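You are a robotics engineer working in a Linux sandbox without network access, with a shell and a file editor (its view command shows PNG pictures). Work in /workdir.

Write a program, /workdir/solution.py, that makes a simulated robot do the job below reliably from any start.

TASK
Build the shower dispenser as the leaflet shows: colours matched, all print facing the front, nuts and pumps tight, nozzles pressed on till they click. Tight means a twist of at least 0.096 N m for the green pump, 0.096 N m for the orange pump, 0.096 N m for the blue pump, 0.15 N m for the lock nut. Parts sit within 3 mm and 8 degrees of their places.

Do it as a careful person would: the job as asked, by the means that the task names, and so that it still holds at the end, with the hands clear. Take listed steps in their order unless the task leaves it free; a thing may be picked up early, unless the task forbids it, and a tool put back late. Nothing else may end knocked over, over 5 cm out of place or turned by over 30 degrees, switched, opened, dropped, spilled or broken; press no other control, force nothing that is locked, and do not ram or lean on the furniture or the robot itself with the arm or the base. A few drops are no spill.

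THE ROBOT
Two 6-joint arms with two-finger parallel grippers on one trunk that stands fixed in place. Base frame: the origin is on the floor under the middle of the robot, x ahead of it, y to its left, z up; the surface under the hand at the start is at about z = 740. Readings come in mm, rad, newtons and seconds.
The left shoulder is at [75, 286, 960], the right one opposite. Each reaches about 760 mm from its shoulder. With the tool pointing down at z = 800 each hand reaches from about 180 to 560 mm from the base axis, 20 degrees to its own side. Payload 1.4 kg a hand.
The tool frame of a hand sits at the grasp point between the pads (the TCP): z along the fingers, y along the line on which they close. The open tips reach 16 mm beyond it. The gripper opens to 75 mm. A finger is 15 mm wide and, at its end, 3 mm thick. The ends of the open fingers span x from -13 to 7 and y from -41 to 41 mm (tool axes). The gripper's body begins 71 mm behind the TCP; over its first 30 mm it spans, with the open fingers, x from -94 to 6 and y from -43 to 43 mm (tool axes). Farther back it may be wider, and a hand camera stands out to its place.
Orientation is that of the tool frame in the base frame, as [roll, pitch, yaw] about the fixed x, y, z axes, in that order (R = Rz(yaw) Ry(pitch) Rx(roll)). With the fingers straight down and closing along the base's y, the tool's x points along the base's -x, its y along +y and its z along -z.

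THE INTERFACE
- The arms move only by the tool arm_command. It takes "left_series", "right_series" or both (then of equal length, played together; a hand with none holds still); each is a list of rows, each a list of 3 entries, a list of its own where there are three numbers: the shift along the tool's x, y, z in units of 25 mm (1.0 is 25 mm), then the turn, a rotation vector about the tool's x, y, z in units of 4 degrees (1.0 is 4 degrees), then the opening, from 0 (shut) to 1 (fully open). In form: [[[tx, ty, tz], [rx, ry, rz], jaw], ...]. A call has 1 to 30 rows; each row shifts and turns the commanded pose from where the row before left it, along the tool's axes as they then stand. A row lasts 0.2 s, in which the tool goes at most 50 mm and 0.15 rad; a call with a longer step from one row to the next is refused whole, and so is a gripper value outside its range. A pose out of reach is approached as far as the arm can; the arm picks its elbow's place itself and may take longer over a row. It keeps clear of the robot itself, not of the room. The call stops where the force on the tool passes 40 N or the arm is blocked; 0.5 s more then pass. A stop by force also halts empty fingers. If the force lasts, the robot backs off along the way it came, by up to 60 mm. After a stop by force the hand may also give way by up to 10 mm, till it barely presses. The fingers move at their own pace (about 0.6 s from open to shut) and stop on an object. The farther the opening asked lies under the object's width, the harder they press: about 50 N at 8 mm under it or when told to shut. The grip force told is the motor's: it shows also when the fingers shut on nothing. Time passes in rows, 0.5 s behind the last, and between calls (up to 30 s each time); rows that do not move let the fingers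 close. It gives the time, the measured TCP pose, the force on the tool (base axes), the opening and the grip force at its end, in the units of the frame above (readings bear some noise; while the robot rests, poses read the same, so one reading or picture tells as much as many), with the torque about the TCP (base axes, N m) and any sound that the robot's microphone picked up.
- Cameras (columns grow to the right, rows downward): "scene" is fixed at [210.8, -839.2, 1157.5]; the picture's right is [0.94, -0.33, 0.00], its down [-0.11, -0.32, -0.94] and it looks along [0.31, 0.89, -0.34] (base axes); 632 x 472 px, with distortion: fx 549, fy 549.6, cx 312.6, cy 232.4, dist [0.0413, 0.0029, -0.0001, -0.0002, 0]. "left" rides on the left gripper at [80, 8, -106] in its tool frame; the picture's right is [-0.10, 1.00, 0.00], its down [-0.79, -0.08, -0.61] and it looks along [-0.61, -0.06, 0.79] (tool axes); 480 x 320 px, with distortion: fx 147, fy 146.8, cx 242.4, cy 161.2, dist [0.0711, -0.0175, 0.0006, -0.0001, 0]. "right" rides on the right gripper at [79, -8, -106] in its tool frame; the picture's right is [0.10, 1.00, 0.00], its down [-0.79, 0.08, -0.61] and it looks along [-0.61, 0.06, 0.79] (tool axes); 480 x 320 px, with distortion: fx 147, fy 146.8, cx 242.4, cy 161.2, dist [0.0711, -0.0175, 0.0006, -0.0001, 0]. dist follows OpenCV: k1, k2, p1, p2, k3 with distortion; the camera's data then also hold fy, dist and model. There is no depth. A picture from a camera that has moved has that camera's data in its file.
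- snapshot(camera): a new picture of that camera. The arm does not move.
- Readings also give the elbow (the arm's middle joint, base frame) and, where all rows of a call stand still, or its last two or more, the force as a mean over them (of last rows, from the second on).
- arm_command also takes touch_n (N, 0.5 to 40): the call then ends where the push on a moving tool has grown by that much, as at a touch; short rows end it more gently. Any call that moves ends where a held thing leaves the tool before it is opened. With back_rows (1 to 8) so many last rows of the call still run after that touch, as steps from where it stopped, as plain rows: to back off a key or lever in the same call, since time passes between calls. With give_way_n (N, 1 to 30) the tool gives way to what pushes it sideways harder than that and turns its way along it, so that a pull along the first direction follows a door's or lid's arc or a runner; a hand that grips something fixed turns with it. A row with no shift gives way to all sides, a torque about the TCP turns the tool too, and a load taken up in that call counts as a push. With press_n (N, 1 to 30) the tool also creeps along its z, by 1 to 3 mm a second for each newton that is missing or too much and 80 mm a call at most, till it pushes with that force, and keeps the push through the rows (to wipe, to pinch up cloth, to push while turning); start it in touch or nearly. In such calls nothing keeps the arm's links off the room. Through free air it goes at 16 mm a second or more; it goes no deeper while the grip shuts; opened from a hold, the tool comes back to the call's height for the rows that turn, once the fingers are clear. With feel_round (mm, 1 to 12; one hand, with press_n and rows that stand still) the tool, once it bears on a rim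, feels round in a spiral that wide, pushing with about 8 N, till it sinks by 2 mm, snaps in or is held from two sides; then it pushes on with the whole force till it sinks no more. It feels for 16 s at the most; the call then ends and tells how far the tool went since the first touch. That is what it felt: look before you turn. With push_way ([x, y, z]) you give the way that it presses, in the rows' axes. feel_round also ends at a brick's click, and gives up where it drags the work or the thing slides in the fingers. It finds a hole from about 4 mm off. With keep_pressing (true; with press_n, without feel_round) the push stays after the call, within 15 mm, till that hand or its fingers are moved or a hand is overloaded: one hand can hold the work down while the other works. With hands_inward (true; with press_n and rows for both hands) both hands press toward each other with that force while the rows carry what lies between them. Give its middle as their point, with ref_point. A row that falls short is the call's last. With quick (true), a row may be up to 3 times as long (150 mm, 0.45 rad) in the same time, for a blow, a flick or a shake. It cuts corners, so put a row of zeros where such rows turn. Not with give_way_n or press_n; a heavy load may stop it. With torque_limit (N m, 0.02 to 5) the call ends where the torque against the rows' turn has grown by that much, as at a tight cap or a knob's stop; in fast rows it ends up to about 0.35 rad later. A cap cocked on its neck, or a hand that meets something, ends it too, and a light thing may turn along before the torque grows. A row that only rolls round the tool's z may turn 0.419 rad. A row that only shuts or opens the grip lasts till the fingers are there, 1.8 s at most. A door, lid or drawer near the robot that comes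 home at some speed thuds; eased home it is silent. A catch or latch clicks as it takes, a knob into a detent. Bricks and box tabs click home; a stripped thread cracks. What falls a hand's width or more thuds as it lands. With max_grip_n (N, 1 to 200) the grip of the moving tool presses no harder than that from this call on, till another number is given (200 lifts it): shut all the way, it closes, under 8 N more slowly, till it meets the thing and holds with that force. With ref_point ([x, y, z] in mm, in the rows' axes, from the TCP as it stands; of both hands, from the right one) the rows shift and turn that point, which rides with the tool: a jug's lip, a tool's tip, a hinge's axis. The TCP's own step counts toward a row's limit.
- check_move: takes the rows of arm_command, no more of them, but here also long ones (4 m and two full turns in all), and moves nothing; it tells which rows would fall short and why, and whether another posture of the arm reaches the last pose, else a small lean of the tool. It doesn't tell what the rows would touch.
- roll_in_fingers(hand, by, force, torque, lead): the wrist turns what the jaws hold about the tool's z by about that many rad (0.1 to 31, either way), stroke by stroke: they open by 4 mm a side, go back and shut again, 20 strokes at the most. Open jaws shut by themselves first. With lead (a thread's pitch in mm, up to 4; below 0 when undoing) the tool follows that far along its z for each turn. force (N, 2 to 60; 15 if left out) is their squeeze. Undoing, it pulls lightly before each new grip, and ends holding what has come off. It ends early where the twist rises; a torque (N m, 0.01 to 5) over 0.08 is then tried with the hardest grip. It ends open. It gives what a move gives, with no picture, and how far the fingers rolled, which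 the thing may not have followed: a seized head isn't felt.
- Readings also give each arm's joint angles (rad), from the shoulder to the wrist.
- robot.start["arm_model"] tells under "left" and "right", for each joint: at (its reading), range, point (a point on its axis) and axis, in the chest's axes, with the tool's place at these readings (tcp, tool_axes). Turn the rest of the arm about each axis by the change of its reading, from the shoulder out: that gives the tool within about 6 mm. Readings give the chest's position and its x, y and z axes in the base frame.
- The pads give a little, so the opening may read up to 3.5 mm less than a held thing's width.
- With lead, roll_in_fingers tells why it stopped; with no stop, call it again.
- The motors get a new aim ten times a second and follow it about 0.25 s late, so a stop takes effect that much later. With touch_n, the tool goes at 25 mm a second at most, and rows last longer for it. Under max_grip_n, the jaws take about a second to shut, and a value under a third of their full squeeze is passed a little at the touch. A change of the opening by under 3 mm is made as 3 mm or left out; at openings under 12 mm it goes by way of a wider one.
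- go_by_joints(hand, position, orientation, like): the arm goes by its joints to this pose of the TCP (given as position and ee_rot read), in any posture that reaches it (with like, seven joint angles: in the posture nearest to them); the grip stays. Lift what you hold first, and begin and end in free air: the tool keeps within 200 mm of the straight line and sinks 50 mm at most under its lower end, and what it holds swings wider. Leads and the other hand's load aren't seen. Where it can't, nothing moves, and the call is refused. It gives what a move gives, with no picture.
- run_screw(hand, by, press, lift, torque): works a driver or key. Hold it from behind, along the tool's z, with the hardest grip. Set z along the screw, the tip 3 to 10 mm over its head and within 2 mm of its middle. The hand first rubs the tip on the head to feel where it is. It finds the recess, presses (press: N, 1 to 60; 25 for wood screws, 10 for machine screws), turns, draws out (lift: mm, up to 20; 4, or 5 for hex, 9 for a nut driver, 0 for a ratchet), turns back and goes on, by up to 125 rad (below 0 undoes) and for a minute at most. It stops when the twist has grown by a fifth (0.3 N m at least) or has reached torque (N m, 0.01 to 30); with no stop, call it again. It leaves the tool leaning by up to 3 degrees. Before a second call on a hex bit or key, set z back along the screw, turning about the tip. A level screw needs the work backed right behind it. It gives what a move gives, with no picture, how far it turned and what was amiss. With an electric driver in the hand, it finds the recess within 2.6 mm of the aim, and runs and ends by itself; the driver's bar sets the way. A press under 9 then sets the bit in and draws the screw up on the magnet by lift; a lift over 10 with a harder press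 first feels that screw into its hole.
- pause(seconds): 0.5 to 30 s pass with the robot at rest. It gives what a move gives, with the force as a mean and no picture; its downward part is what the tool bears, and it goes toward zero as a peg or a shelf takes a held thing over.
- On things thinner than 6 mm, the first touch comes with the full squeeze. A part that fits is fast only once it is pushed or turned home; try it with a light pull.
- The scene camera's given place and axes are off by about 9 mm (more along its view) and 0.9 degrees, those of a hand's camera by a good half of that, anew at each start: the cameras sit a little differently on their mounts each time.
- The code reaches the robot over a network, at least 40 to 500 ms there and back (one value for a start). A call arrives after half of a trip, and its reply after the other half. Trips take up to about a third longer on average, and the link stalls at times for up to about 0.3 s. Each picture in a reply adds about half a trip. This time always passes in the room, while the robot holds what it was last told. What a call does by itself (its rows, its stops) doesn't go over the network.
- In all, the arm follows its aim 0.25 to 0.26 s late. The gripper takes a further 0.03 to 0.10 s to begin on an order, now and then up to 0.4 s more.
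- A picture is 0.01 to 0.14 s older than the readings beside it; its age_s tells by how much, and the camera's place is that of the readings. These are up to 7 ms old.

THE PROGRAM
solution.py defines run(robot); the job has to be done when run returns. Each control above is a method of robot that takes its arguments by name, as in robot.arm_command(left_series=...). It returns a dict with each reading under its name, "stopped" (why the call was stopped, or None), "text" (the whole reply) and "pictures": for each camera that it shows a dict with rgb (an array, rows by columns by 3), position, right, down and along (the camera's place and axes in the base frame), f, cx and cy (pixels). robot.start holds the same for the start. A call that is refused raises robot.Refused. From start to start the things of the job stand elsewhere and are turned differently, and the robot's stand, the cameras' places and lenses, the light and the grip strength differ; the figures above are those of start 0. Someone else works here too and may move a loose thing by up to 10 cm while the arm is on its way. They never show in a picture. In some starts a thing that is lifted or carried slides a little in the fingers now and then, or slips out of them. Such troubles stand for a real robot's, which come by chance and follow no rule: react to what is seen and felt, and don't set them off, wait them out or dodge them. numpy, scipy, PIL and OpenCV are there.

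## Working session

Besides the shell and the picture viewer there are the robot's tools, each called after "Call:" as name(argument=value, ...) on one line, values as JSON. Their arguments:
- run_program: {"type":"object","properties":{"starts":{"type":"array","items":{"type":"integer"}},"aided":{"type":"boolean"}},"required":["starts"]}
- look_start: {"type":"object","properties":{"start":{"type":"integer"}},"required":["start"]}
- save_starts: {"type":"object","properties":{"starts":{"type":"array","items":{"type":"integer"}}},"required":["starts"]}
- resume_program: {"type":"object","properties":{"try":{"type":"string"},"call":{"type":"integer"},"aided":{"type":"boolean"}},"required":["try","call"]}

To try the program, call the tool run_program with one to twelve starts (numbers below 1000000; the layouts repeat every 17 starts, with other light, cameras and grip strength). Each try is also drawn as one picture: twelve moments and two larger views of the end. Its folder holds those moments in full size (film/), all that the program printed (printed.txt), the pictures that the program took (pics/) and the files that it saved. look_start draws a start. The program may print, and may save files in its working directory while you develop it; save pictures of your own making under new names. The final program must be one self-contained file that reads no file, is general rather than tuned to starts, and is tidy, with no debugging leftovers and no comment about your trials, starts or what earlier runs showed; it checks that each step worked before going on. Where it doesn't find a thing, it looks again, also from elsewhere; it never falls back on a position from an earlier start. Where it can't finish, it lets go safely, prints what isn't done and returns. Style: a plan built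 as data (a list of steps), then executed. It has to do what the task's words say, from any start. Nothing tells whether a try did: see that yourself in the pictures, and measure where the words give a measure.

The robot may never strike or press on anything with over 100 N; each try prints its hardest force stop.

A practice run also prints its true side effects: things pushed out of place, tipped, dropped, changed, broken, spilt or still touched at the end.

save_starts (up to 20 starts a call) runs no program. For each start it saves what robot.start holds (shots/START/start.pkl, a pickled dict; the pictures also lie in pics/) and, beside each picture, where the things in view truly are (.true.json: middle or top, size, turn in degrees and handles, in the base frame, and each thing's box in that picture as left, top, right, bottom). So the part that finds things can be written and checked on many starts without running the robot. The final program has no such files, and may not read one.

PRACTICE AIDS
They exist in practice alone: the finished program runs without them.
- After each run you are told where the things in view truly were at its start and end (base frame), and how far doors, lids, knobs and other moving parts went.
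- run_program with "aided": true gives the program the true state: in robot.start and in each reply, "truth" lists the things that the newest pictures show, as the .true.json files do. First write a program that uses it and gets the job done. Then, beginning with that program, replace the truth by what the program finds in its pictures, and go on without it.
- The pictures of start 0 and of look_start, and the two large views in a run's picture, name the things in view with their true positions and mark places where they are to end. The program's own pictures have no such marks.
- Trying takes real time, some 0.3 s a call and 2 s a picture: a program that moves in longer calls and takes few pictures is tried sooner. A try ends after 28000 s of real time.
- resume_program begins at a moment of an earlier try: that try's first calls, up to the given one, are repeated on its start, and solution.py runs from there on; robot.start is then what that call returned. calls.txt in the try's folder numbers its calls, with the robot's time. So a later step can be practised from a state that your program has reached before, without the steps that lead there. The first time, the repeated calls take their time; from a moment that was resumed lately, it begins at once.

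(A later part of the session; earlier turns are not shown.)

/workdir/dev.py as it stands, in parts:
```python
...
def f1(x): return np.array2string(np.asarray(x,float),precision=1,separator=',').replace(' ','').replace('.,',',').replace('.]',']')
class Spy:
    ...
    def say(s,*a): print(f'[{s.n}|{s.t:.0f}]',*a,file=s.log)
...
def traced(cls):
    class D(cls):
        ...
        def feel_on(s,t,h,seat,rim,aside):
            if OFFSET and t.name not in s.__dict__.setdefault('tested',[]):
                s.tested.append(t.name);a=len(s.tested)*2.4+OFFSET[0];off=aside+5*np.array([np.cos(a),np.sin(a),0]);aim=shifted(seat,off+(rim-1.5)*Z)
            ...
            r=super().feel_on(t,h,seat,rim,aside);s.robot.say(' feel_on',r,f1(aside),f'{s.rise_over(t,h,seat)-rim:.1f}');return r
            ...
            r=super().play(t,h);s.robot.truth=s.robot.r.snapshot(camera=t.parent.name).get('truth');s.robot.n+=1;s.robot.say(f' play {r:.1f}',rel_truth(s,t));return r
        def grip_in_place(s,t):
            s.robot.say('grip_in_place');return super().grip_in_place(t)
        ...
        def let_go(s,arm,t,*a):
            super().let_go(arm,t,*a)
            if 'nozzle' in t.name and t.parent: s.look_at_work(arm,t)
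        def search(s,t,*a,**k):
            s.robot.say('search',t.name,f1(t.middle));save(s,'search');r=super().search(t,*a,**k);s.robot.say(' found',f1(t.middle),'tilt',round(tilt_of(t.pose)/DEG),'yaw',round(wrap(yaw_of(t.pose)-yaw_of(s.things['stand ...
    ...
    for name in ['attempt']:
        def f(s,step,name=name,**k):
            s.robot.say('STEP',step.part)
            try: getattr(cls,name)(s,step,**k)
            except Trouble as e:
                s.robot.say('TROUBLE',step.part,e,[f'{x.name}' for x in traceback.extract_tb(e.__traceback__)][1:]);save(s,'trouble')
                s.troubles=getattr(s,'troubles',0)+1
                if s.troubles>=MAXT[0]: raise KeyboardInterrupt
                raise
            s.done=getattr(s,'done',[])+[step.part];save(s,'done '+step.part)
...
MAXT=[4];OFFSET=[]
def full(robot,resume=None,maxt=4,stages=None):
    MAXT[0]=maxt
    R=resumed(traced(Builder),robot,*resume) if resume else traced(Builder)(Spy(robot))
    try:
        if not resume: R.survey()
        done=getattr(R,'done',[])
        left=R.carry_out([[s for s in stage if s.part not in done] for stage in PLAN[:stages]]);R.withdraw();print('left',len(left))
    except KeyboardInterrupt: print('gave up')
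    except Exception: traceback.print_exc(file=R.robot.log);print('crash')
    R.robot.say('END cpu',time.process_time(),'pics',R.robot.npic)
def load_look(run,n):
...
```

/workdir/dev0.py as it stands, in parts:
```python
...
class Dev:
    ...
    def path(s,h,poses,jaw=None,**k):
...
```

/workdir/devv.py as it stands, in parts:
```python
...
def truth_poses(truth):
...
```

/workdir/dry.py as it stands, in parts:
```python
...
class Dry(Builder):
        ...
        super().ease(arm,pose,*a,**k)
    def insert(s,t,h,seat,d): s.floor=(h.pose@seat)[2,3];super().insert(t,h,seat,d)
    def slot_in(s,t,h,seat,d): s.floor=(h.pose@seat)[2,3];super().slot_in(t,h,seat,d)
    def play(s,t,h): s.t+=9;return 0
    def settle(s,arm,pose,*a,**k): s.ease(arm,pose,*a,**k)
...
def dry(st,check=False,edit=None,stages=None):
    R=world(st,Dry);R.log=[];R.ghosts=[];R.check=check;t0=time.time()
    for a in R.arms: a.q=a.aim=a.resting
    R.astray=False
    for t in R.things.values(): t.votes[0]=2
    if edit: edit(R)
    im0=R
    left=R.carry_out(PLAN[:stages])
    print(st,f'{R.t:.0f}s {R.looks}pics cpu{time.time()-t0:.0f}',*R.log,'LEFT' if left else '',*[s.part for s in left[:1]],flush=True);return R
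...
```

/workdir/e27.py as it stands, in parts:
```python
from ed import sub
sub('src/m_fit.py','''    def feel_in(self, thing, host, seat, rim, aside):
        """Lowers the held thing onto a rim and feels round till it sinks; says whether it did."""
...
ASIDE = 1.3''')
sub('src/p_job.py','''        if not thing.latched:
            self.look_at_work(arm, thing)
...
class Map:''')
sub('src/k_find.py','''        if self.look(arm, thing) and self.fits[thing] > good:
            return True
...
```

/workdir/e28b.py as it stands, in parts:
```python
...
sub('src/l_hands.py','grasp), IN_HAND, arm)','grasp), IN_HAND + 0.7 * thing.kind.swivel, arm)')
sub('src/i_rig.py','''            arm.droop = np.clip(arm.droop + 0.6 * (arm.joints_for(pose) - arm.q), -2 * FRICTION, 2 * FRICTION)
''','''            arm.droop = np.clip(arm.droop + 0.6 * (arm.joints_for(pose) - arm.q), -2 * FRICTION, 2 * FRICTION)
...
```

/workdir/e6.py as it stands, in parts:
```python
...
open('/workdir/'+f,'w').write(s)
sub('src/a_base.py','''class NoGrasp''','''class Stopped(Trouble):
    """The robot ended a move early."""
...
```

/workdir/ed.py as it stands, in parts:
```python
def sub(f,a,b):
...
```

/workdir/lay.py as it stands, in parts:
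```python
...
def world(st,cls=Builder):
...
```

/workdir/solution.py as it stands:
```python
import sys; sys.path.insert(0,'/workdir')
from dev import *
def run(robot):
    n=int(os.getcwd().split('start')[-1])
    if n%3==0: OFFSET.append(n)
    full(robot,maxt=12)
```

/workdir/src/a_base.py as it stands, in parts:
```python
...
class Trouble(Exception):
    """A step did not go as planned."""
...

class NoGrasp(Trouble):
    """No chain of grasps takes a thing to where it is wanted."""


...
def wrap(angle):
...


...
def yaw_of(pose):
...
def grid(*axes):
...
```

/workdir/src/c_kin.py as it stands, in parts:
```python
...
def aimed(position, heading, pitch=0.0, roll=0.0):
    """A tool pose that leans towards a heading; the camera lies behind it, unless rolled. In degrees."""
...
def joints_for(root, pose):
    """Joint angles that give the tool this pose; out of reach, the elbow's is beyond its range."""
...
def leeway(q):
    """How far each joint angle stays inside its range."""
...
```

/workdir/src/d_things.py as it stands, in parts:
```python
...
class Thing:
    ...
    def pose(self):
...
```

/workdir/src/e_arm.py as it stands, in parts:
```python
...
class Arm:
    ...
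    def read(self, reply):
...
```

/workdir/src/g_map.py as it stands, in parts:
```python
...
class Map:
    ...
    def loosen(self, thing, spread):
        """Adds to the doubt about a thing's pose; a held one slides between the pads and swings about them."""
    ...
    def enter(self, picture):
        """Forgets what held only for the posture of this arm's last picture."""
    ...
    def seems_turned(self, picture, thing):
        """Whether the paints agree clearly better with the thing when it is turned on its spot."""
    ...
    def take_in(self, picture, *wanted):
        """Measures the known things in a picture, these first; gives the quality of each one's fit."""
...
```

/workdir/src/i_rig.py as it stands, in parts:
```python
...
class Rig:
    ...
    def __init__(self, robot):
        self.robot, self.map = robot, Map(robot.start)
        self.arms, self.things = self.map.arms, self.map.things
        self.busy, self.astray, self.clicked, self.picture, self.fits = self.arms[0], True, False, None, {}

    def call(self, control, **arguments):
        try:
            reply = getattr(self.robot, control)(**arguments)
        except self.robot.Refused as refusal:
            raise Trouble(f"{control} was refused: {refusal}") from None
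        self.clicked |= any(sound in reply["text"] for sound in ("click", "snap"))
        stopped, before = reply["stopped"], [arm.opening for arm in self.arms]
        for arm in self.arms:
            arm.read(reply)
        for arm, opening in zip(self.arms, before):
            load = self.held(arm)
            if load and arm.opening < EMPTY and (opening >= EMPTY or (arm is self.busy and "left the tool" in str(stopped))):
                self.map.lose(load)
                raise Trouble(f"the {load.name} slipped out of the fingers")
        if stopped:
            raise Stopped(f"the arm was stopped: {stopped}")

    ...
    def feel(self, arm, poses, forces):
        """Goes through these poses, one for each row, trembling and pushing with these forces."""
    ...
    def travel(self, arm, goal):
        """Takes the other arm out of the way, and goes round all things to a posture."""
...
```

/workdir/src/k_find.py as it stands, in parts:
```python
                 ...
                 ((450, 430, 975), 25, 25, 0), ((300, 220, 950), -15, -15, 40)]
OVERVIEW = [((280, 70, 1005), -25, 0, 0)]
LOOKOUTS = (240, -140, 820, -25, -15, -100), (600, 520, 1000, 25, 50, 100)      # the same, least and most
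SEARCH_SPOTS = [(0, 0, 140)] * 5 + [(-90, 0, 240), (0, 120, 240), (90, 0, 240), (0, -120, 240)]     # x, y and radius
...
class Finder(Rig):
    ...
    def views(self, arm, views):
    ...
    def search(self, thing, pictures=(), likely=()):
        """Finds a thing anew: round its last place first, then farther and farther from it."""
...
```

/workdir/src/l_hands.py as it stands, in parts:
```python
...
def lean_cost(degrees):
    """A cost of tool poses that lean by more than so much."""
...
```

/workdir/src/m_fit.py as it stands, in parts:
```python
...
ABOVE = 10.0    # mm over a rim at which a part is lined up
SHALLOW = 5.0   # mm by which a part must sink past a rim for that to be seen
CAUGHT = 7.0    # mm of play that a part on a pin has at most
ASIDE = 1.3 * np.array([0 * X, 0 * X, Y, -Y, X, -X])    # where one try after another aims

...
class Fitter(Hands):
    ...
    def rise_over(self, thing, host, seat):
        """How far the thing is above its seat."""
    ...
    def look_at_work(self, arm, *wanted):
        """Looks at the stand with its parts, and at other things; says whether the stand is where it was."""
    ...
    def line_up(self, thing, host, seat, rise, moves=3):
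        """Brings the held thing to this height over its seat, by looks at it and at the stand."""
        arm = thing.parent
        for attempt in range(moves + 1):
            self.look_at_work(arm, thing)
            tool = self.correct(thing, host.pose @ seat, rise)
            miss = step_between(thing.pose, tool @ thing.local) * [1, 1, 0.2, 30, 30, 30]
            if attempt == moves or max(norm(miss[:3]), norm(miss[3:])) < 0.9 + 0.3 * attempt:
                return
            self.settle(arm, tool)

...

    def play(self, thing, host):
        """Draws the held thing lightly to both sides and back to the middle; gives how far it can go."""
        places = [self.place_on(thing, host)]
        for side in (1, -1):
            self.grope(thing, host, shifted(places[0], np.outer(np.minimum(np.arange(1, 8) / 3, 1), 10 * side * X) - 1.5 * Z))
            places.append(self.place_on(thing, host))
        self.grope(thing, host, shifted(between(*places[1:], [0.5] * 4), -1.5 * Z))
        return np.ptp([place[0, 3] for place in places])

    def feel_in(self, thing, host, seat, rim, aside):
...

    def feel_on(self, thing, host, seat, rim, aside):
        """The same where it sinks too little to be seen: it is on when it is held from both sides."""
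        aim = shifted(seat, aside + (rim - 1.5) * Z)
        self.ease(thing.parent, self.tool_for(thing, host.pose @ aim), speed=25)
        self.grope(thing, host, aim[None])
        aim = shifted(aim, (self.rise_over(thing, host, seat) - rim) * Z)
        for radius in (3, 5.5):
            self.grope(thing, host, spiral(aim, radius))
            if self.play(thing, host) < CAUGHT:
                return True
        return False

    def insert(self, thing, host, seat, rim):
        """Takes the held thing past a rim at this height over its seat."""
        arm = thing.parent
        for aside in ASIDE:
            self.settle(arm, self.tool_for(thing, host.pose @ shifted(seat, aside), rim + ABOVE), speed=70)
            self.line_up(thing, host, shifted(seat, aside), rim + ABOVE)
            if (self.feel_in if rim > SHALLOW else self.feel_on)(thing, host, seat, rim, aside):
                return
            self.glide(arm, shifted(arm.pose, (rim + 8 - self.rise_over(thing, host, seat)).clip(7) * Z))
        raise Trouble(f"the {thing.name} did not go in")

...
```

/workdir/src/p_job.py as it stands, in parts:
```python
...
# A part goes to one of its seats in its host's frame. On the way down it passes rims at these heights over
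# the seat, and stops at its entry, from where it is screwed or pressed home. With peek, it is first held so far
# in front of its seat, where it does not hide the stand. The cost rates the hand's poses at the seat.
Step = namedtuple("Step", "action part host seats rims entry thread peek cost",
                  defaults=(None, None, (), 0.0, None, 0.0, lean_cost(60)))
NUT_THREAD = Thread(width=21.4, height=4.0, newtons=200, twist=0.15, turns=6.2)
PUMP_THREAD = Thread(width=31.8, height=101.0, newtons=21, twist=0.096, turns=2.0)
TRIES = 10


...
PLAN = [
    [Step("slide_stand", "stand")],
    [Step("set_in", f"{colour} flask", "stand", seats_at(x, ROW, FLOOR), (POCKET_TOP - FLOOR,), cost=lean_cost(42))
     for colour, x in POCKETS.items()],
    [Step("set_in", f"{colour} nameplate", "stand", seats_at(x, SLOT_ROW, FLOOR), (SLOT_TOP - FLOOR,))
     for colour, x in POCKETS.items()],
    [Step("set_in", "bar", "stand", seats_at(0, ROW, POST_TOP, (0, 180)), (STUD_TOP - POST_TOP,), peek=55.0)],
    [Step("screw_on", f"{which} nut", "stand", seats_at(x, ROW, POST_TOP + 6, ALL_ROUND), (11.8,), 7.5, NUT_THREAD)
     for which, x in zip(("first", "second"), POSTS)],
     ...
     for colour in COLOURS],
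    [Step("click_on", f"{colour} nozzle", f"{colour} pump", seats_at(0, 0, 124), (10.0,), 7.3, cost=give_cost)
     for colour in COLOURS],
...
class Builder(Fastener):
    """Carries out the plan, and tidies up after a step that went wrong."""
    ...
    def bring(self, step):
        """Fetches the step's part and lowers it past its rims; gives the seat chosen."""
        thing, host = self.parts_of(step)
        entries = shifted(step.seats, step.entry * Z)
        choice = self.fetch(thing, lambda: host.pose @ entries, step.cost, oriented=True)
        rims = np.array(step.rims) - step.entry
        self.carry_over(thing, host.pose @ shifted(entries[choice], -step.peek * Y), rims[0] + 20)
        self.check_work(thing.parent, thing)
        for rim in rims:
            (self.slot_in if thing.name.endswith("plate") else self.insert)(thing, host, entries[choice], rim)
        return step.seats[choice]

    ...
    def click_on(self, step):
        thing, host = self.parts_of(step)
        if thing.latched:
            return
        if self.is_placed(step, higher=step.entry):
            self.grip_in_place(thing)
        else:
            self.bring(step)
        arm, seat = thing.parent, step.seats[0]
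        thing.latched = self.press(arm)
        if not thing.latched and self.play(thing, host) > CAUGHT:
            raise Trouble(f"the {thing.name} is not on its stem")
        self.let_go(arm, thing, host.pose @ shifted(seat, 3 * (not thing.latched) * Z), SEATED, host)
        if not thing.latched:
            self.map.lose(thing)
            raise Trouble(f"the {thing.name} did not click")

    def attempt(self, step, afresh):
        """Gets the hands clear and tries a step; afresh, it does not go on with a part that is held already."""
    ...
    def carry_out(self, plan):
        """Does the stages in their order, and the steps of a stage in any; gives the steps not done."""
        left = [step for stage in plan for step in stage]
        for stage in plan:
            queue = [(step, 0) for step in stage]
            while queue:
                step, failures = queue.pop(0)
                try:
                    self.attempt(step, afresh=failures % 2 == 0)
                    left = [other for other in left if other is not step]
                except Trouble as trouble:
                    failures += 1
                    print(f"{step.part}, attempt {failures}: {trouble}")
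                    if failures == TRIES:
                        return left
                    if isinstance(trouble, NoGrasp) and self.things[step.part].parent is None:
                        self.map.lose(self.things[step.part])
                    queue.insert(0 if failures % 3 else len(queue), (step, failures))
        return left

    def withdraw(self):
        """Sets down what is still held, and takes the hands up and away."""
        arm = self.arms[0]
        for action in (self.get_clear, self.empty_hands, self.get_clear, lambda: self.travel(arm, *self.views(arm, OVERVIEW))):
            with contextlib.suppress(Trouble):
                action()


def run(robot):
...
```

```bash
cd /workdir; python3 - <<'EOF'
import glob,re,collections
C=collections.defaultdict(collections.Counter)
for f in sorted(glob.glob('runs/03[235]_*/log.txt')):
    k=None;n=0
    for l in open(f):
        m=re.search(r'\] (insert|slot_in) (.*)',l)
        if m: k=m[2].split()[-1];n=0
        m=re.search(r' feel_(in|on) (True|False)',l)
        if m:
            n+=1
            if m[2]=='True': C[f[5:8],k][n]+=1
        if 'did not go in' in l: C[f[5:8],k]['fail']+=1
for k in sorted(C): print(k,dict(C[k]))
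EOF
grep -h TROUBLE runs/035_*/log.txt | grep -v "nozzle did not go in" | cut -c1-150 | sed 's/^\[[0-9|]*\] TROUBLE//' | sed -e 's/green\|orange\|blue\|first\|second//g' | sort | uniq -c | sort -rn
```

```text
('035', 'bar') {1: 10, 2: 1, 3: 1}
('035', 'flask') {1: 34, 'fail': 1, 2: 2}
('035', 'nameplate') {'fail': 2}
('035', 'nozzle') {'fail': 49, 5: 5, 3: 6, 4: 4, 1: 8, 6: 2, 2: 3}
('035', 'nut') {1: 23, 2: 1}
('035', 'pump') {1: 107, 2: 1}
      5   nozzle the fingers did not get round the  nozzle ['attempt', 'click_on', 'bring', 'fetch', 'take', 'take', 'close_on']
      3   nozzle the fingers did not get round the  nozzle ['attempt', 'click_on', 'bring', 'fetch', 'take', 'take', 'close_on'
      3   nozzle the  nozzle has swung in the fingers ['attempt', 'click_on', 'bring', 'insert', 'insert', 'line_up', 'correct'
      2  stand the stand slipped out of the fingers ['attempt', 'slide_stand', 'slide_along', 'slide_along', 'drag_along', 'follow', 'send', '
      2   nozzle the stand is not where it was ['attempt', 'click_on', 'bring', 'check_work']
      2   nameplate the  nameplate did not go in ['attempt', 'set_in', 'bring', 'slot_in', 'slot_in']
      2   nameplate the  nameplate did not go all the way down ['attempt', 'set_in', 'push_home']
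      1  stand the fingers did not get round the stand ['attempt', 'slide_stand', 'slide_along', 'slide_along', 'close_on']
      1   nozzle the right arm cannot reach that far ['attempt', 'click_on', 'bring', 'insert', 'insert', 'line_up', 'settle', 'ease', 
      1   nozzle the right arm cannot reach that far ['attempt', 'click_on', 'bring', 'insert', 'insert', 'line_up', 'settle', 'ease'
      1   nozzle the arm was stopped: stopped in row 9 (right hand): the arm was blocked; the commanded pose is now the measured one 
      1   nozzle the  nozzle slipped out of the fingers ['attempt', 'click_on', 'bring', 'insert', 'insert', 'feel_on', 'feel_on', 
      1   nozzle the  nozzle has swung in the fingers ['attempt', 'empty_hands', 'put_aside', 'set_down', 'set_down', 'correct']
      1   nameplate the fingers did not close on the  nameplate ['attempt', 'set_in', 'bring', 'fetch', 'take', 'take', 'close_on
      1   flask the fingers did not get round the  flask ['attempt', 'set_in', 'bring', 'fetch', 'take', 'take', 'close_on']
      1   flask the arm was stopped: stopped in row 15 (left hand): the force on the tool passed its limit at 40 N (the readings are fro
      1   flask the  flask did not go in ['attempt', 'set_in', 'bring', 'insert', 'insert']
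```

```bash
cd /workdir; ls runs/035_start1075/film | tail -4; ls runs/035_start1075/pics | tail -3; for r in runs/035_*; do grep " slid est" $r/log.txt | tail -1 | cut -c1-100; done; cat src/n_slide.py | head -70; grep -n "HOME" src/c_kin.py
```

```text
08_1089s.png
09_1348s.png
10_1577s.png
11_1876s.png
837_right.png
849_right.json
849_right.png
[83|199]  slid est [451.9,2.5] -88 true [454,5,740] -88
[46|113]  slid est [435.8,-5.5] -92 true [435,-6,740] -92
[70|170]  slid est [448.2,-45.7] -92 true [448,-45,740] -92
[70|154]  slid est [467.9,-130.4] -93 true [471,-121,740] -92
[135|280]  slid est [484.6,58.9] -89 true [489,63,740] -89
[64|165]  slid est [443.8,68.9] -89 true [446,68,740] -89
[43|96]  slid est [435.6,-41.8] -92 true [437,-39,740] -91
[58|133]  slid est [419.4,-86.2] -91 true [422,-85,740] -92
[125|262]  slid est [483.1,-44.4] -91 true [487,-48,740] -91
[86|214]  slid est [465.2,-32.8] -89 true [467,-34,740] -89
[43|93]  slid est [464.1,-49.9] -90 true [466,-45,740] -89


# ---------------------------------------------------------------- sliding the stand
# A place of the stand is x, y and yaw.

FOOT = np.array([120.0, 44.0])
FACING, NEAREST, FARTHEST = -90 * DEG, 398.0, 485.0
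SLIDING_FORCE = 3.5     # N, while the hand bears part of the stand's weight
FIXTURES = ("leaflet", "rack", "holder", "cradle", "bar")


def pose_at(places):
    return frame(places * [1, 1, 0] + TABLE * Z, about(Z, places[..., 2]))


def footprint(thing):
    """Points round the thing as seen from above."""
    corners = apply(thing.pose, thing.kind.corners)[:, :2]
    corners = corners[ConvexHull(corners).vertices]
    ends = np.roll(corners, 1, 0)
    return subdivide(corners, ends, np.ceil(norm(ends - corners) / 12).astype(int))[0]


def gaps(places, points):
    """How far each point lies from the stand's foot at each place."""
    x, y = np.moveaxis(np.float32(points - places[..., None, :2]), -1, 0)
    cos, sin = np.float32(np.cos(places[..., 2:])), np.float32(np.sin(places[..., 2:]))
    return np.hypot(np.maximum(np.abs(cos * x + sin * y) - FOOT[0], 0), np.maximum(np.abs(cos * y - sin * x) - FOOT[1], 0))


def site_cost(places):
    """How poorly the hands can work on the stand there: it must face them, neither too near nor too far."""
    x, y, skew = places[..., 0], places[..., 1], np.abs(wrap(places[..., 2] - FACING))
    fit = (skew < 18 * DEG) & (x > NEAREST + 60 * skew) & (x < FARTHEST)
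    return np.where(fit, ((x - NEAREST) / 70) ** 2 + np.abs(y) / 400 + 2 * skew, np.inf)


class SlidePlan:
    """The cheapest way of the stand to a good site: shift, spin, shift; and the loose things in that way."""

    def __init__(self, stand, fixed, loose):
        self.fixed, self.prints = len(fixed), [footprint(thing) for thing in fixed + loose]
        start = np.r_[stand.pose[:2, 3], yaw_of(stand.pose)]
        self.at_start = self.sweep(start, start, 1)
        spots = grid(np.arange(NEAREST + 14, 600, 14), np.arange(-210, 211, 14), [0.0])
        best, self.corners, self.in_way = site_cost(start), np.array([start]), []
        for spin in (wrap(FACING - start[2]) + np.array([0, 2, -2]) * np.pi):
            if abs(spin) > 1.4 * np.pi:
                continue
            sites, pivots = spots + Z * (start[2] + spin), np.vstack([start, spots + Z * start[2]])
            at_site = self.sweep(sites, sites, 1) - 13
            usable = np.isfinite(site_cost(sites) + self.crowding(at_site, np.inf))
            sites, at_site = sites[usable], at_site[usable]
            turning = np.minimum(self.sweep(start, pivots, 10), self.sweep(pivots, pivots + Z * spin, 2 + int(abs(spin) * 10)))
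            effort = 1.2 + abs(spin) / 3 + norm(pivots - start) / 300 + np.maximum(pivots[:, 0] - 470, 0) / 100
            for k in np.argsort(effort + self.crowding(turning, self.at_start))[:25]:
                turned = pivots[k] + Z * spin
                clear = np.minimum(np.minimum(turning[k], self.sweep(turned, sites, 10)), at_site)
                costs = effort[k] + norm(sites - turned) / 300 + site_cost(sites) + self.crowding(clear, self.at_start)
                if costs.min(initial=np.inf) < best:
                    best, self.corners = costs.min(), np.array([start, pivots[k], turned, sites[costs.argmin()]])
                    self.in_way = [thing for thing, gap in zip(loose, clear[costs.argmin(), self.fixed:]) if gap < 14]
        if not np.isfinite(best):
            raise Trouble("there is no room to slide the stand to a good site")

    def sweep(self, start, end, count):
        """The least gap to each thing along straight ways."""
        places = np.linspace(*np.broadcast_arrays(start, end), count)
        return np.stack([gaps(places, points).min((0, -1)) for points in self.prints], -1)

12:HOME = np.array([0.0, -0.12, 0.22, -0.35, 0, 0])
```

View /workdir/runs/035_start1075/film.png

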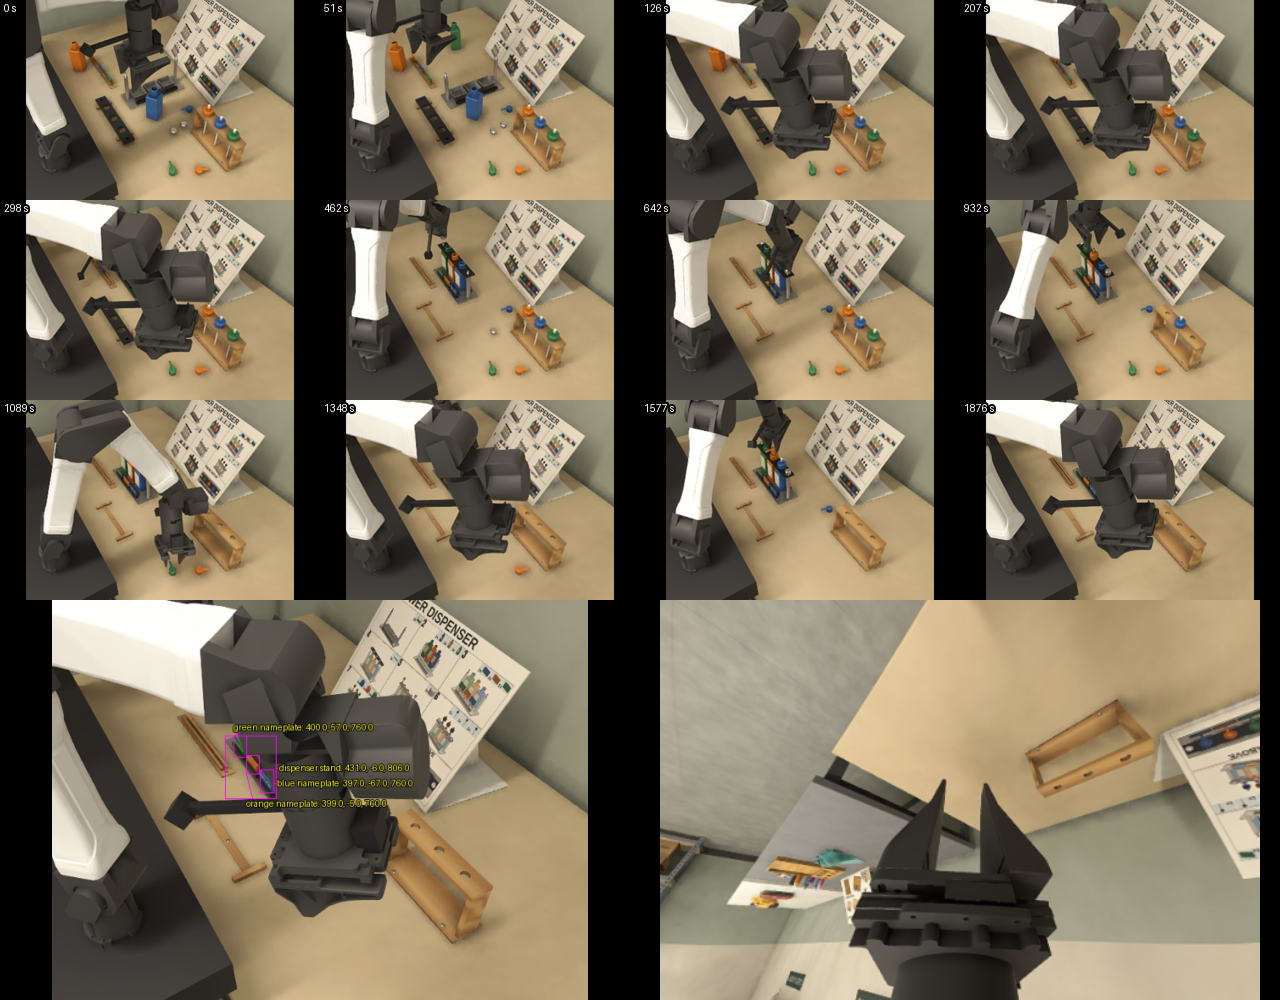

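```bash
cd /workdir; cat > e28c.py <<'EOF'
from ed import sub
sub('src/a_base.py','''class NoGrasp(Trouble):''','''class Misfit(Trouble):
    """A held thing does not go in, so it may lie in the fingers otherwise than it seems."""


class NoGrasp(Trouble):''')
f='src/m_fit.py'
sub(f,'''SHALLOW = 5.0   # mm by which a part must sink past a rim for that to be seen
CAUGHT = 7.0    # mm of play that a part on a pin has at most
ASIDE = 1.3 * np.array([0 * X, 0 * X, Y, -Y, X, -X]) ''','''ASIDE = 1.3 * np.array([0 * Y, 0 * Y, Y, -Y]) ''')
sub(f,'''    def play(self, thing, host):
        """Draws the held thing lightly to both sides and back to the middle; gives how far it can go."""''','''    def is_caught(self, thing, host, play):
        """Draws the held thing lightly to both sides and back; says whether a pin keeps it level and within this play."""''')
sub(f,'''        return np.ptp([place[0, 3] for place in places])
''','''        across, _, up = np.ptp([place[:3, 3] for place in places], axis=0)
        return across < play and up < 2.5
''')
sub(f,'def feel_on(self, thing, host, seat, rim, aside):','def feel_on(self, thing, host, seat, rim, aside, play):')
sub(f,'if self.play(thing, host) < CAUGHT:','if self.is_caught(thing, host, play):')
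sub(f,'def insert(self, thing, host, seat, rim):','def insert(self, thing, host, seat, rim, play):')
sub(f,'''        arm = thing.parent
        for aside in ASIDE:''','''        arm, feel = thing.parent, functools.partial(self.feel_on, play=play) if play else self.feel_in
        for aside in ASIDE:''')
sub(f,'if (self.feel_in if rim > SHALLOW else self.feel_on)(thing, host, seat, rim, aside):','if feel(thing, host, seat, rim, aside):')
s=open(f).read().replace('raise Trouble(f"the {thing.name} did not go in")','raise Misfit(f"the {thing.name} did not go in")');open(f,'w').write(s)
f='src/p_job.py'
sub(f,'''# the seat, and stops at its entry, from where it is screwed or pressed home. With peek, it is first held so far
# in front of its seat, where it does not hide the stand. The cost rates the hand's poses at the seat.
Step = namedtuple("Step", "action part host seats rims entry thread peek cost",
                  defaults=(None, None, (), 0.0, None, 0.0, lean_cost(60)))''','''# the seat, and stops at its entry, from where it is screwed or pressed home. One that sinks too little for that
# to be seen is told by its play, in mm, with the arm's give. With peek, it is first held so far in front of its
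# seat, where it does not hide the stand. The cost rates the hand's poses at the seat.
Step = namedtuple("Step", "action part host seats rims entry thread play peek cost",
                  defaults=(None, None, (), 0.0, None, 0.0, 0.0, lean_cost(60)))''')
sub(f,'''TRIES = 10
''','''TRIES, PATIENCE = 10, 2300.0    # attempts at one step, and the seconds after which no failed one is tried again
OVERVIEW = (300, -140, 1010), (390, 60, 1010)   # where the right hand ends: least and most
''')
sub(f,'(11.8,), 7.5, NUT_THREAD)','(11.8,), 7.5, NUT_THREAD, play=7.0)')
sub(f,'(10.0,), 7.3, cost=give_cost)','(10.0,), 7.3, play=10.5, cost=give_cost)')
sub(f,'''        for rim in rims:
            (self.slot_in if thing.name.endswith("plate") else self.insert)(thing, host, entries[choice], rim)
''','''        enter = self.slot_in if thing.name.endswith("plate") else functools.partial(self.insert, play=step.play)
        for rim in rims:
            enter(thing, host, entries[choice], rim)
''')
sub(f,'if not thing.latched and self.play(thing, host) > CAUGHT:','if not thing.latched and not self.is_caught(thing, host, step.play):')
sub(f,'''            queue = [(step, 0) for step in stage]
            while queue:
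                step, failures = queue.pop(0)
                try:
                    self.attempt(step, afresh=failures % 2 == 0)''','''            queue = [(step, 0, True) for step in stage]
            while queue:
                step, failures, afresh = queue.pop(0)
                try:
                    self.attempt(step, afresh)''')
sub(f,'''                    failures += 1
''','''                    failures, self.astray = failures + 1, True
''')
sub(f,'if failures == TRIES:','if failures == TRIES or self.time > PATIENCE:')
sub(f,'len(queue), (step, failures))','len(queue), (step, failures, isinstance(trouble, Misfit) or not afresh))')
sub(f,'''    def withdraw(self):
        """Sets down what is still held, and takes the hands up and away."""
        arm = self.arms[0]
        for action in (self.get_clear, self.empty_hands, self.get_clear, lambda: self.travel(arm, *self.views(arm, OVERVIEW))):
''','''    def stand_back(self):
        """Takes the left hand away, and the right one high up in front of the work."""
        arm, place = self.arms[1], np.clip(self.things["stand"].middle - 100 * X, *OVERVIEW)
        self.travel(arm, arm.joints_for(aimed(place, 25, 25)))

    def withdraw(self):
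        """Sets down what is still held, and takes the hands up and away."""
        for action in (self.get_clear, self.empty_hands, self.get_clear, self.stand_back):
''')
sub('src/k_find.py','OVERVIEW = [((280, 70, 1005), -25, 0, 0)]\n','')
f='src/i_rig.py'
sub(f,'''self.fits = self.arms[0], True, False, None, {}
''','''self.fits = self.arms[0], True, False, None, {}
        self.time = 0.0
''')
sub(f,'''        stopped, before = reply["stopped"], [arm''','''        self.time, stopped, before = reply["t"], reply["stopped"], [arm''')
sub('dry.py',"def insert(s,t,h,seat,d): s.floor=(h.pose@seat)[2,3];super().insert(t,h,seat,d)","def insert(s,t,h,seat,d,play): s.floor=(h.pose@seat)[2,3];super().insert(t,h,seat,d,play)")
sub('dry.py',"def play(s,t,h): s.t+=9;return 0","def is_caught(s,t,h,p): s.t+=9;return True")
sub('dry.py',"left=R.carry_out(PLAN[:stages])","left=R.carry_out(PLAN[:stages]);R.withdraw()")
EOF
python3 e28c.py; python3 - <<'EOF'
import sys;sys.path.insert(0,'/workdir')
from dev import *
R,P=load_look('035_start1075',481);a=R.arms[1]
for p in grid([300,390],[-140,60],[1010]): print(p,a.leeway(aimed(p,25,25)).round(2))
EOF
head -c 1500 runs/034_start1071/calls.txt; ls runs/034_start1071 runs/034_start1071/pics | head -14; cat runs/034_start1071/pics/*right.json | head -c 900
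```

```text
[ 300 -140 1010] [1.8  1.4  1.21 0.49 1.45 1.93]
[ 300   60 1010] [1.39 1.56 0.68 0.31 1.3  1.54]
[ 390 -140 1010] [1.94 1.69 1.11 0.49 1.51 2.02]
[ 390   60 1010] [1.56 1.23 0.12 0.12 1.36 1.7 ]
1 1.1 s go_by_joints
2 2.2 s go_by_joints
3 5.5 s arm_command
4 8.2 s arm_command
5 10.9 s arm_command
6 11.3 s snapshot
7 15.3 s arm_command
8 15.7 s snapshot
9 19.6 s arm_command
10 20.1 s snapshot
11 24.0 s arm_command
12 24.4 s snapshot
13 27.5 s arm_command
14 27.9 s snapshot
15 30.2 s arm_command
16 30.6 s snapshot
17 33.6 s arm_command
18 34.1 s snapshot
19 37.5 s arm_command
20 40.2 s arm_command
21 40.6 s snapshot
22 44.5 s arm_command
23 44.9 s snapshot
24 48.7 s arm_command
25 49.2 s snapshot
26 53.0 s arm_command
27 53.5 s snapshot
28 56.7 s arm_command
29 57.2 s snapshot
30 59.5 s arm_command
31 59.9 s snapshot
32 63.0 s arm_command
33 63.4 s snapshot
34 96.0 s arm_command
35 96.4 s snapshot
36 99.9 s arm_command
37 102.7 s arm_command
38 104.1 s arm_command
39 105.9 s arm_command
40 106.4 s snapshot
41 110.4 s arm_command
42 110.9 s snapshot
43 114.1 s arm_command
44 115.5 s arm_command
45 116.9 s arm_command
46 118.9 s arm_command
47 119.3 s snapshot
48 124.3 s arm_command
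49 124.8 s snapshot
50 128.3 s arm_command
51 131.0 s arm_command
52 132.4 s arm_command
53 135.1 s arm_command
54 141.3 s arm_command
55 142.6 s arm_command
56 144.2 s arm_command
57 146.1 s arm_command
58 146.5 s snapshot
59 152.2 s arm_command
60 156.7 s arm_command
61 157.1 s snapshot
62 160.6 s arm_command
63 161.9 s arm_command
64 164.8 s arm_command
65 168.9 s arm_command
66 170.2 s arm_command
67 171.6 s arm_command
68 173.6 s arm_command
69 174.0 s snapshot
70 180.2 s arm_command
71 runs/034_start1071:
calls.txt
film
film.png
pics
printed.txt
solution.py

runs/034_start1071/pics:
000_left.json
000_left.png
000_right.json
000_right.png
000_scene.json
{"position": [199.1, -191.5, 1114.9], "right": [-0.0997, 0.995, 0.0114], "down": [0.7853, 0.0716, 0.6151], "along": [0.6111, 0.0702, -0.7884], "f": 147.0, "cx": 242.4, "cy": 161.2, "fy": 146.8, "dist": [0.0711, -0.0175, 0.0006, -0.0001, 0], "model": "radial", "age_s": 0.082}{"position": [207.9, -341.4, 1087.1], "right": [-0.0973, 0.9952, 0.0092], "down": [0.8606, 0.0794, 0.5031], "along": [0.4999, 0.0569, -0.8642], "f": 147.0, "cx": 242.4, "cy": 161.2, "fy": 146.8, "dist": [0.0711, -0.0175, 0.0006, -0.0001, 0], "model": "radial", "age_s": 0.074}{"position": [330.2, -315.1, 1068.2], "right": [0.995, 0.0977, 0.022], "down": [0.0622, -0.7752, 0.6287], "along": [0.0784, -0.6242, -0.7773], "f": 147.0, "cx": 242.4, "cy": 161.2, "fy": 146.8, "dist": [0.0711, -0.0175, 0.0006, -0.0001, 0], "model": "radial", "age_s": 0.096}{"position": [311.5, -311.7, 1049.6], "right": [0.0024, 0.9996, -0.0289], 
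```

```bash
cd /workdir; python3 - <<'EOF'
import re
s=open('dev.py').read()
a=s.index("        def feel_on(s");b=s.index("        def grip_in_place")
s=s[:a]+'''        def feel_on(s,t,h,seat,rim,aside,play):
            r=super().feel_on(t,h,seat,rim,aside,play);s.robot.say(' feel_on',r,f1(aside),f'{s.rise_over(t,h,seat)-rim:.1f}');return r
        def is_caught(s,t,h,play):
            r=super().is_caught(t,h,play);s.robot.say(' caught',r);return r
'''+s[b:]
s=s.replace('''            if 'nozzle' in t.name and t.parent: s.look_at_work(arm,t)\n''','')
s=s.replace("def f(s,step,name=name,**k):","def f(s,step,*a,name=name,**k):").replace("getattr(cls,name)(s,step,**k)","getattr(cls,name)(s,step,*a,**k)")
s=s.replace("print('left',len(left))","print('left',[s.part for s in left])")
open('dev.py','w').write(s)
EOF
sed -i 's/(390, 60, 1010)/(380, 30, 1010)/' src/p_job.py
cat > buildtrace.sh <<'EOF'
#!/bin/sh
cd /workdir && (cat src/*.py; printf '\n\nimport os,pickle,time\ndef truth_poses(t): return {}\n'; sed -e '/^from devv/d' -e '/^def load_look/,$d' dev.py; printf 'def run(robot): full(robot,maxt=99)\n') > solution.py && python3 -c "import solution" && wc solution.py
EOF
chmod +x buildtrace.sh; ./buildtrace.sh; python3 -m pyflakes solution.py 2>&1 | head; (python3 dry.py "[3]" 7 c > v/d1.txt 2>&1 &); python3 dry.py "[14]" 7 c; sleep 10; cat v/d1.txt
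```

```text
  2685  16895 144594 solution.py
python3.13: No module named pyflakes
green nozzle, attempt 1: the green nozzle did not click
14 954s 107pics cpu36 fnut:R10 park gfla:L25 park stand:L10 >[426,42]-90 gfla:L25 ofla:L25 bfla:L25 gnam:L45 onam:L45 bnam:L45 bar:L10 fnut:L20 wL0/225 snut:R10 wR10/218 gpum:R40 wL0/232 opum:R30 wL10/218 bpum:R30 wR10/210 gnoz:L30 soft3.5 gnoz:L20 soft3.3 onoz:R20 soft4.2 bnoz:R20 soft3.5 
green nozzle, attempt 1: the green nozzle did not click
3 995s 113pics cpu43 fnut:R10 park stand:R10 >[510,-98]-138 stand:R10 >[440,-112]-90 gfla:L25 ofla:L15 park ofla:R25 bfla:R25 gnam:L50 onam:L45 bnam:L45 bar:R10 fnut:R20 wR20/150 snut:R10 wR0/232 gpum:R30 wR10/218 opum:R30 wR0/232 bpum:R30 wR0/232 gnoz:R20 soft3.5 gnoz:R20 soft3.5 onoz:R10 park onoz:R20 soft3.3 bnoz:R50 soft4.8 
```

```bash
cd /workdir; cat > dry2.py <<'EOF'
import dry,dev,os,types
from dry import *
class Dry2(Dry):
    def is_caught(s,t,h,p):
        Builder.is_caught(s,t,h,p);return True
T=traced(Dry2)
del T.look,T.grip,T.press,T.stroke
R=world(5,T);R.log=[];R.ghosts=[]
R.robot=types.SimpleNamespace(say=lambda *a:print(*a) if any(k in str(a[0]) for k in('caught','feel_on','TROUBLE')) else 0,n=0,truth=None,last={},peak=None)
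for a in R.arms: a.q=a.aim=a.resting
R.astray=False
for t in R.things.values(): t.votes[0]=2
os.makedirs('/tmp/dr',exist_ok=True);os.chdir('/tmp/dr');MAXT[0]=99
print(R.carry_out(PLAN));R.withdraw();print([a.pose[:3,3].round() for a in R.arms])
EOF
cat > nz3.py <<'EOF'
from dev import *
S=[s for s in pickle.load(open('v/nz.pkl','rb')) if not s[4]][::3];out=[]
for run,n,name,yaw,held,dist,e in S:
    R,P=load_look(run,n);t=R.things[name];R.map.loosen(t,MOVED);f=R.map.take_in(P,t)[t] or 0
    out.append((f,e,wrap(yaw_of(t.pose)-yaw)/DEG,R.map.seems_turned(P,t)))
o=np.array(out);print(np.sort(o[:,0]).round(2),np.sqrt((o[:,1:3]**2).mean(0)),o[:,3].sum())
EOF
(python3 nz3.py > v/d1.txt 2>&1 &); python3 dry2.py; cat v/d1.txt
```

```text
 caught True
 feel_on True [0,0,0] -6.1
 caught True
 feel_on True [0,0,0] -6.1
 caught True
 feel_on True [0,0,0] -6.0
 caught True
TROUBLE green nozzle the green nozzle did not click ['attempt', 'click_on']
green nozzle, attempt 1: the green nozzle did not click
 caught True
 feel_on True [0,0,0] -6.0
 caught True
 feel_on True [0,0,0] -6.0
[]
[array([ 238.,  474., 1012.]), array([ 340.,  -42., 1010.])]
[0.8  0.81 0.83 0.86 0.87 0.89 0.9  0.9  0.91 0.92 0.92 0.92 0.94 0.94 0.94 0.95 0.95 0.95 0.95 0.95 0.96 0.96 0.96 0.96 0.96 0.97 0.97 0.97 0.97 0.97 0.97 0.97 0.98 0.98 0.98 0.98 0.98 0.99] [2.38 0.46] 0.0
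```

```bash
cd /workdir; cp -r src old/src_036; ./buildtrace.sh
```

```text
  2685  16895 144594 solution.py
```

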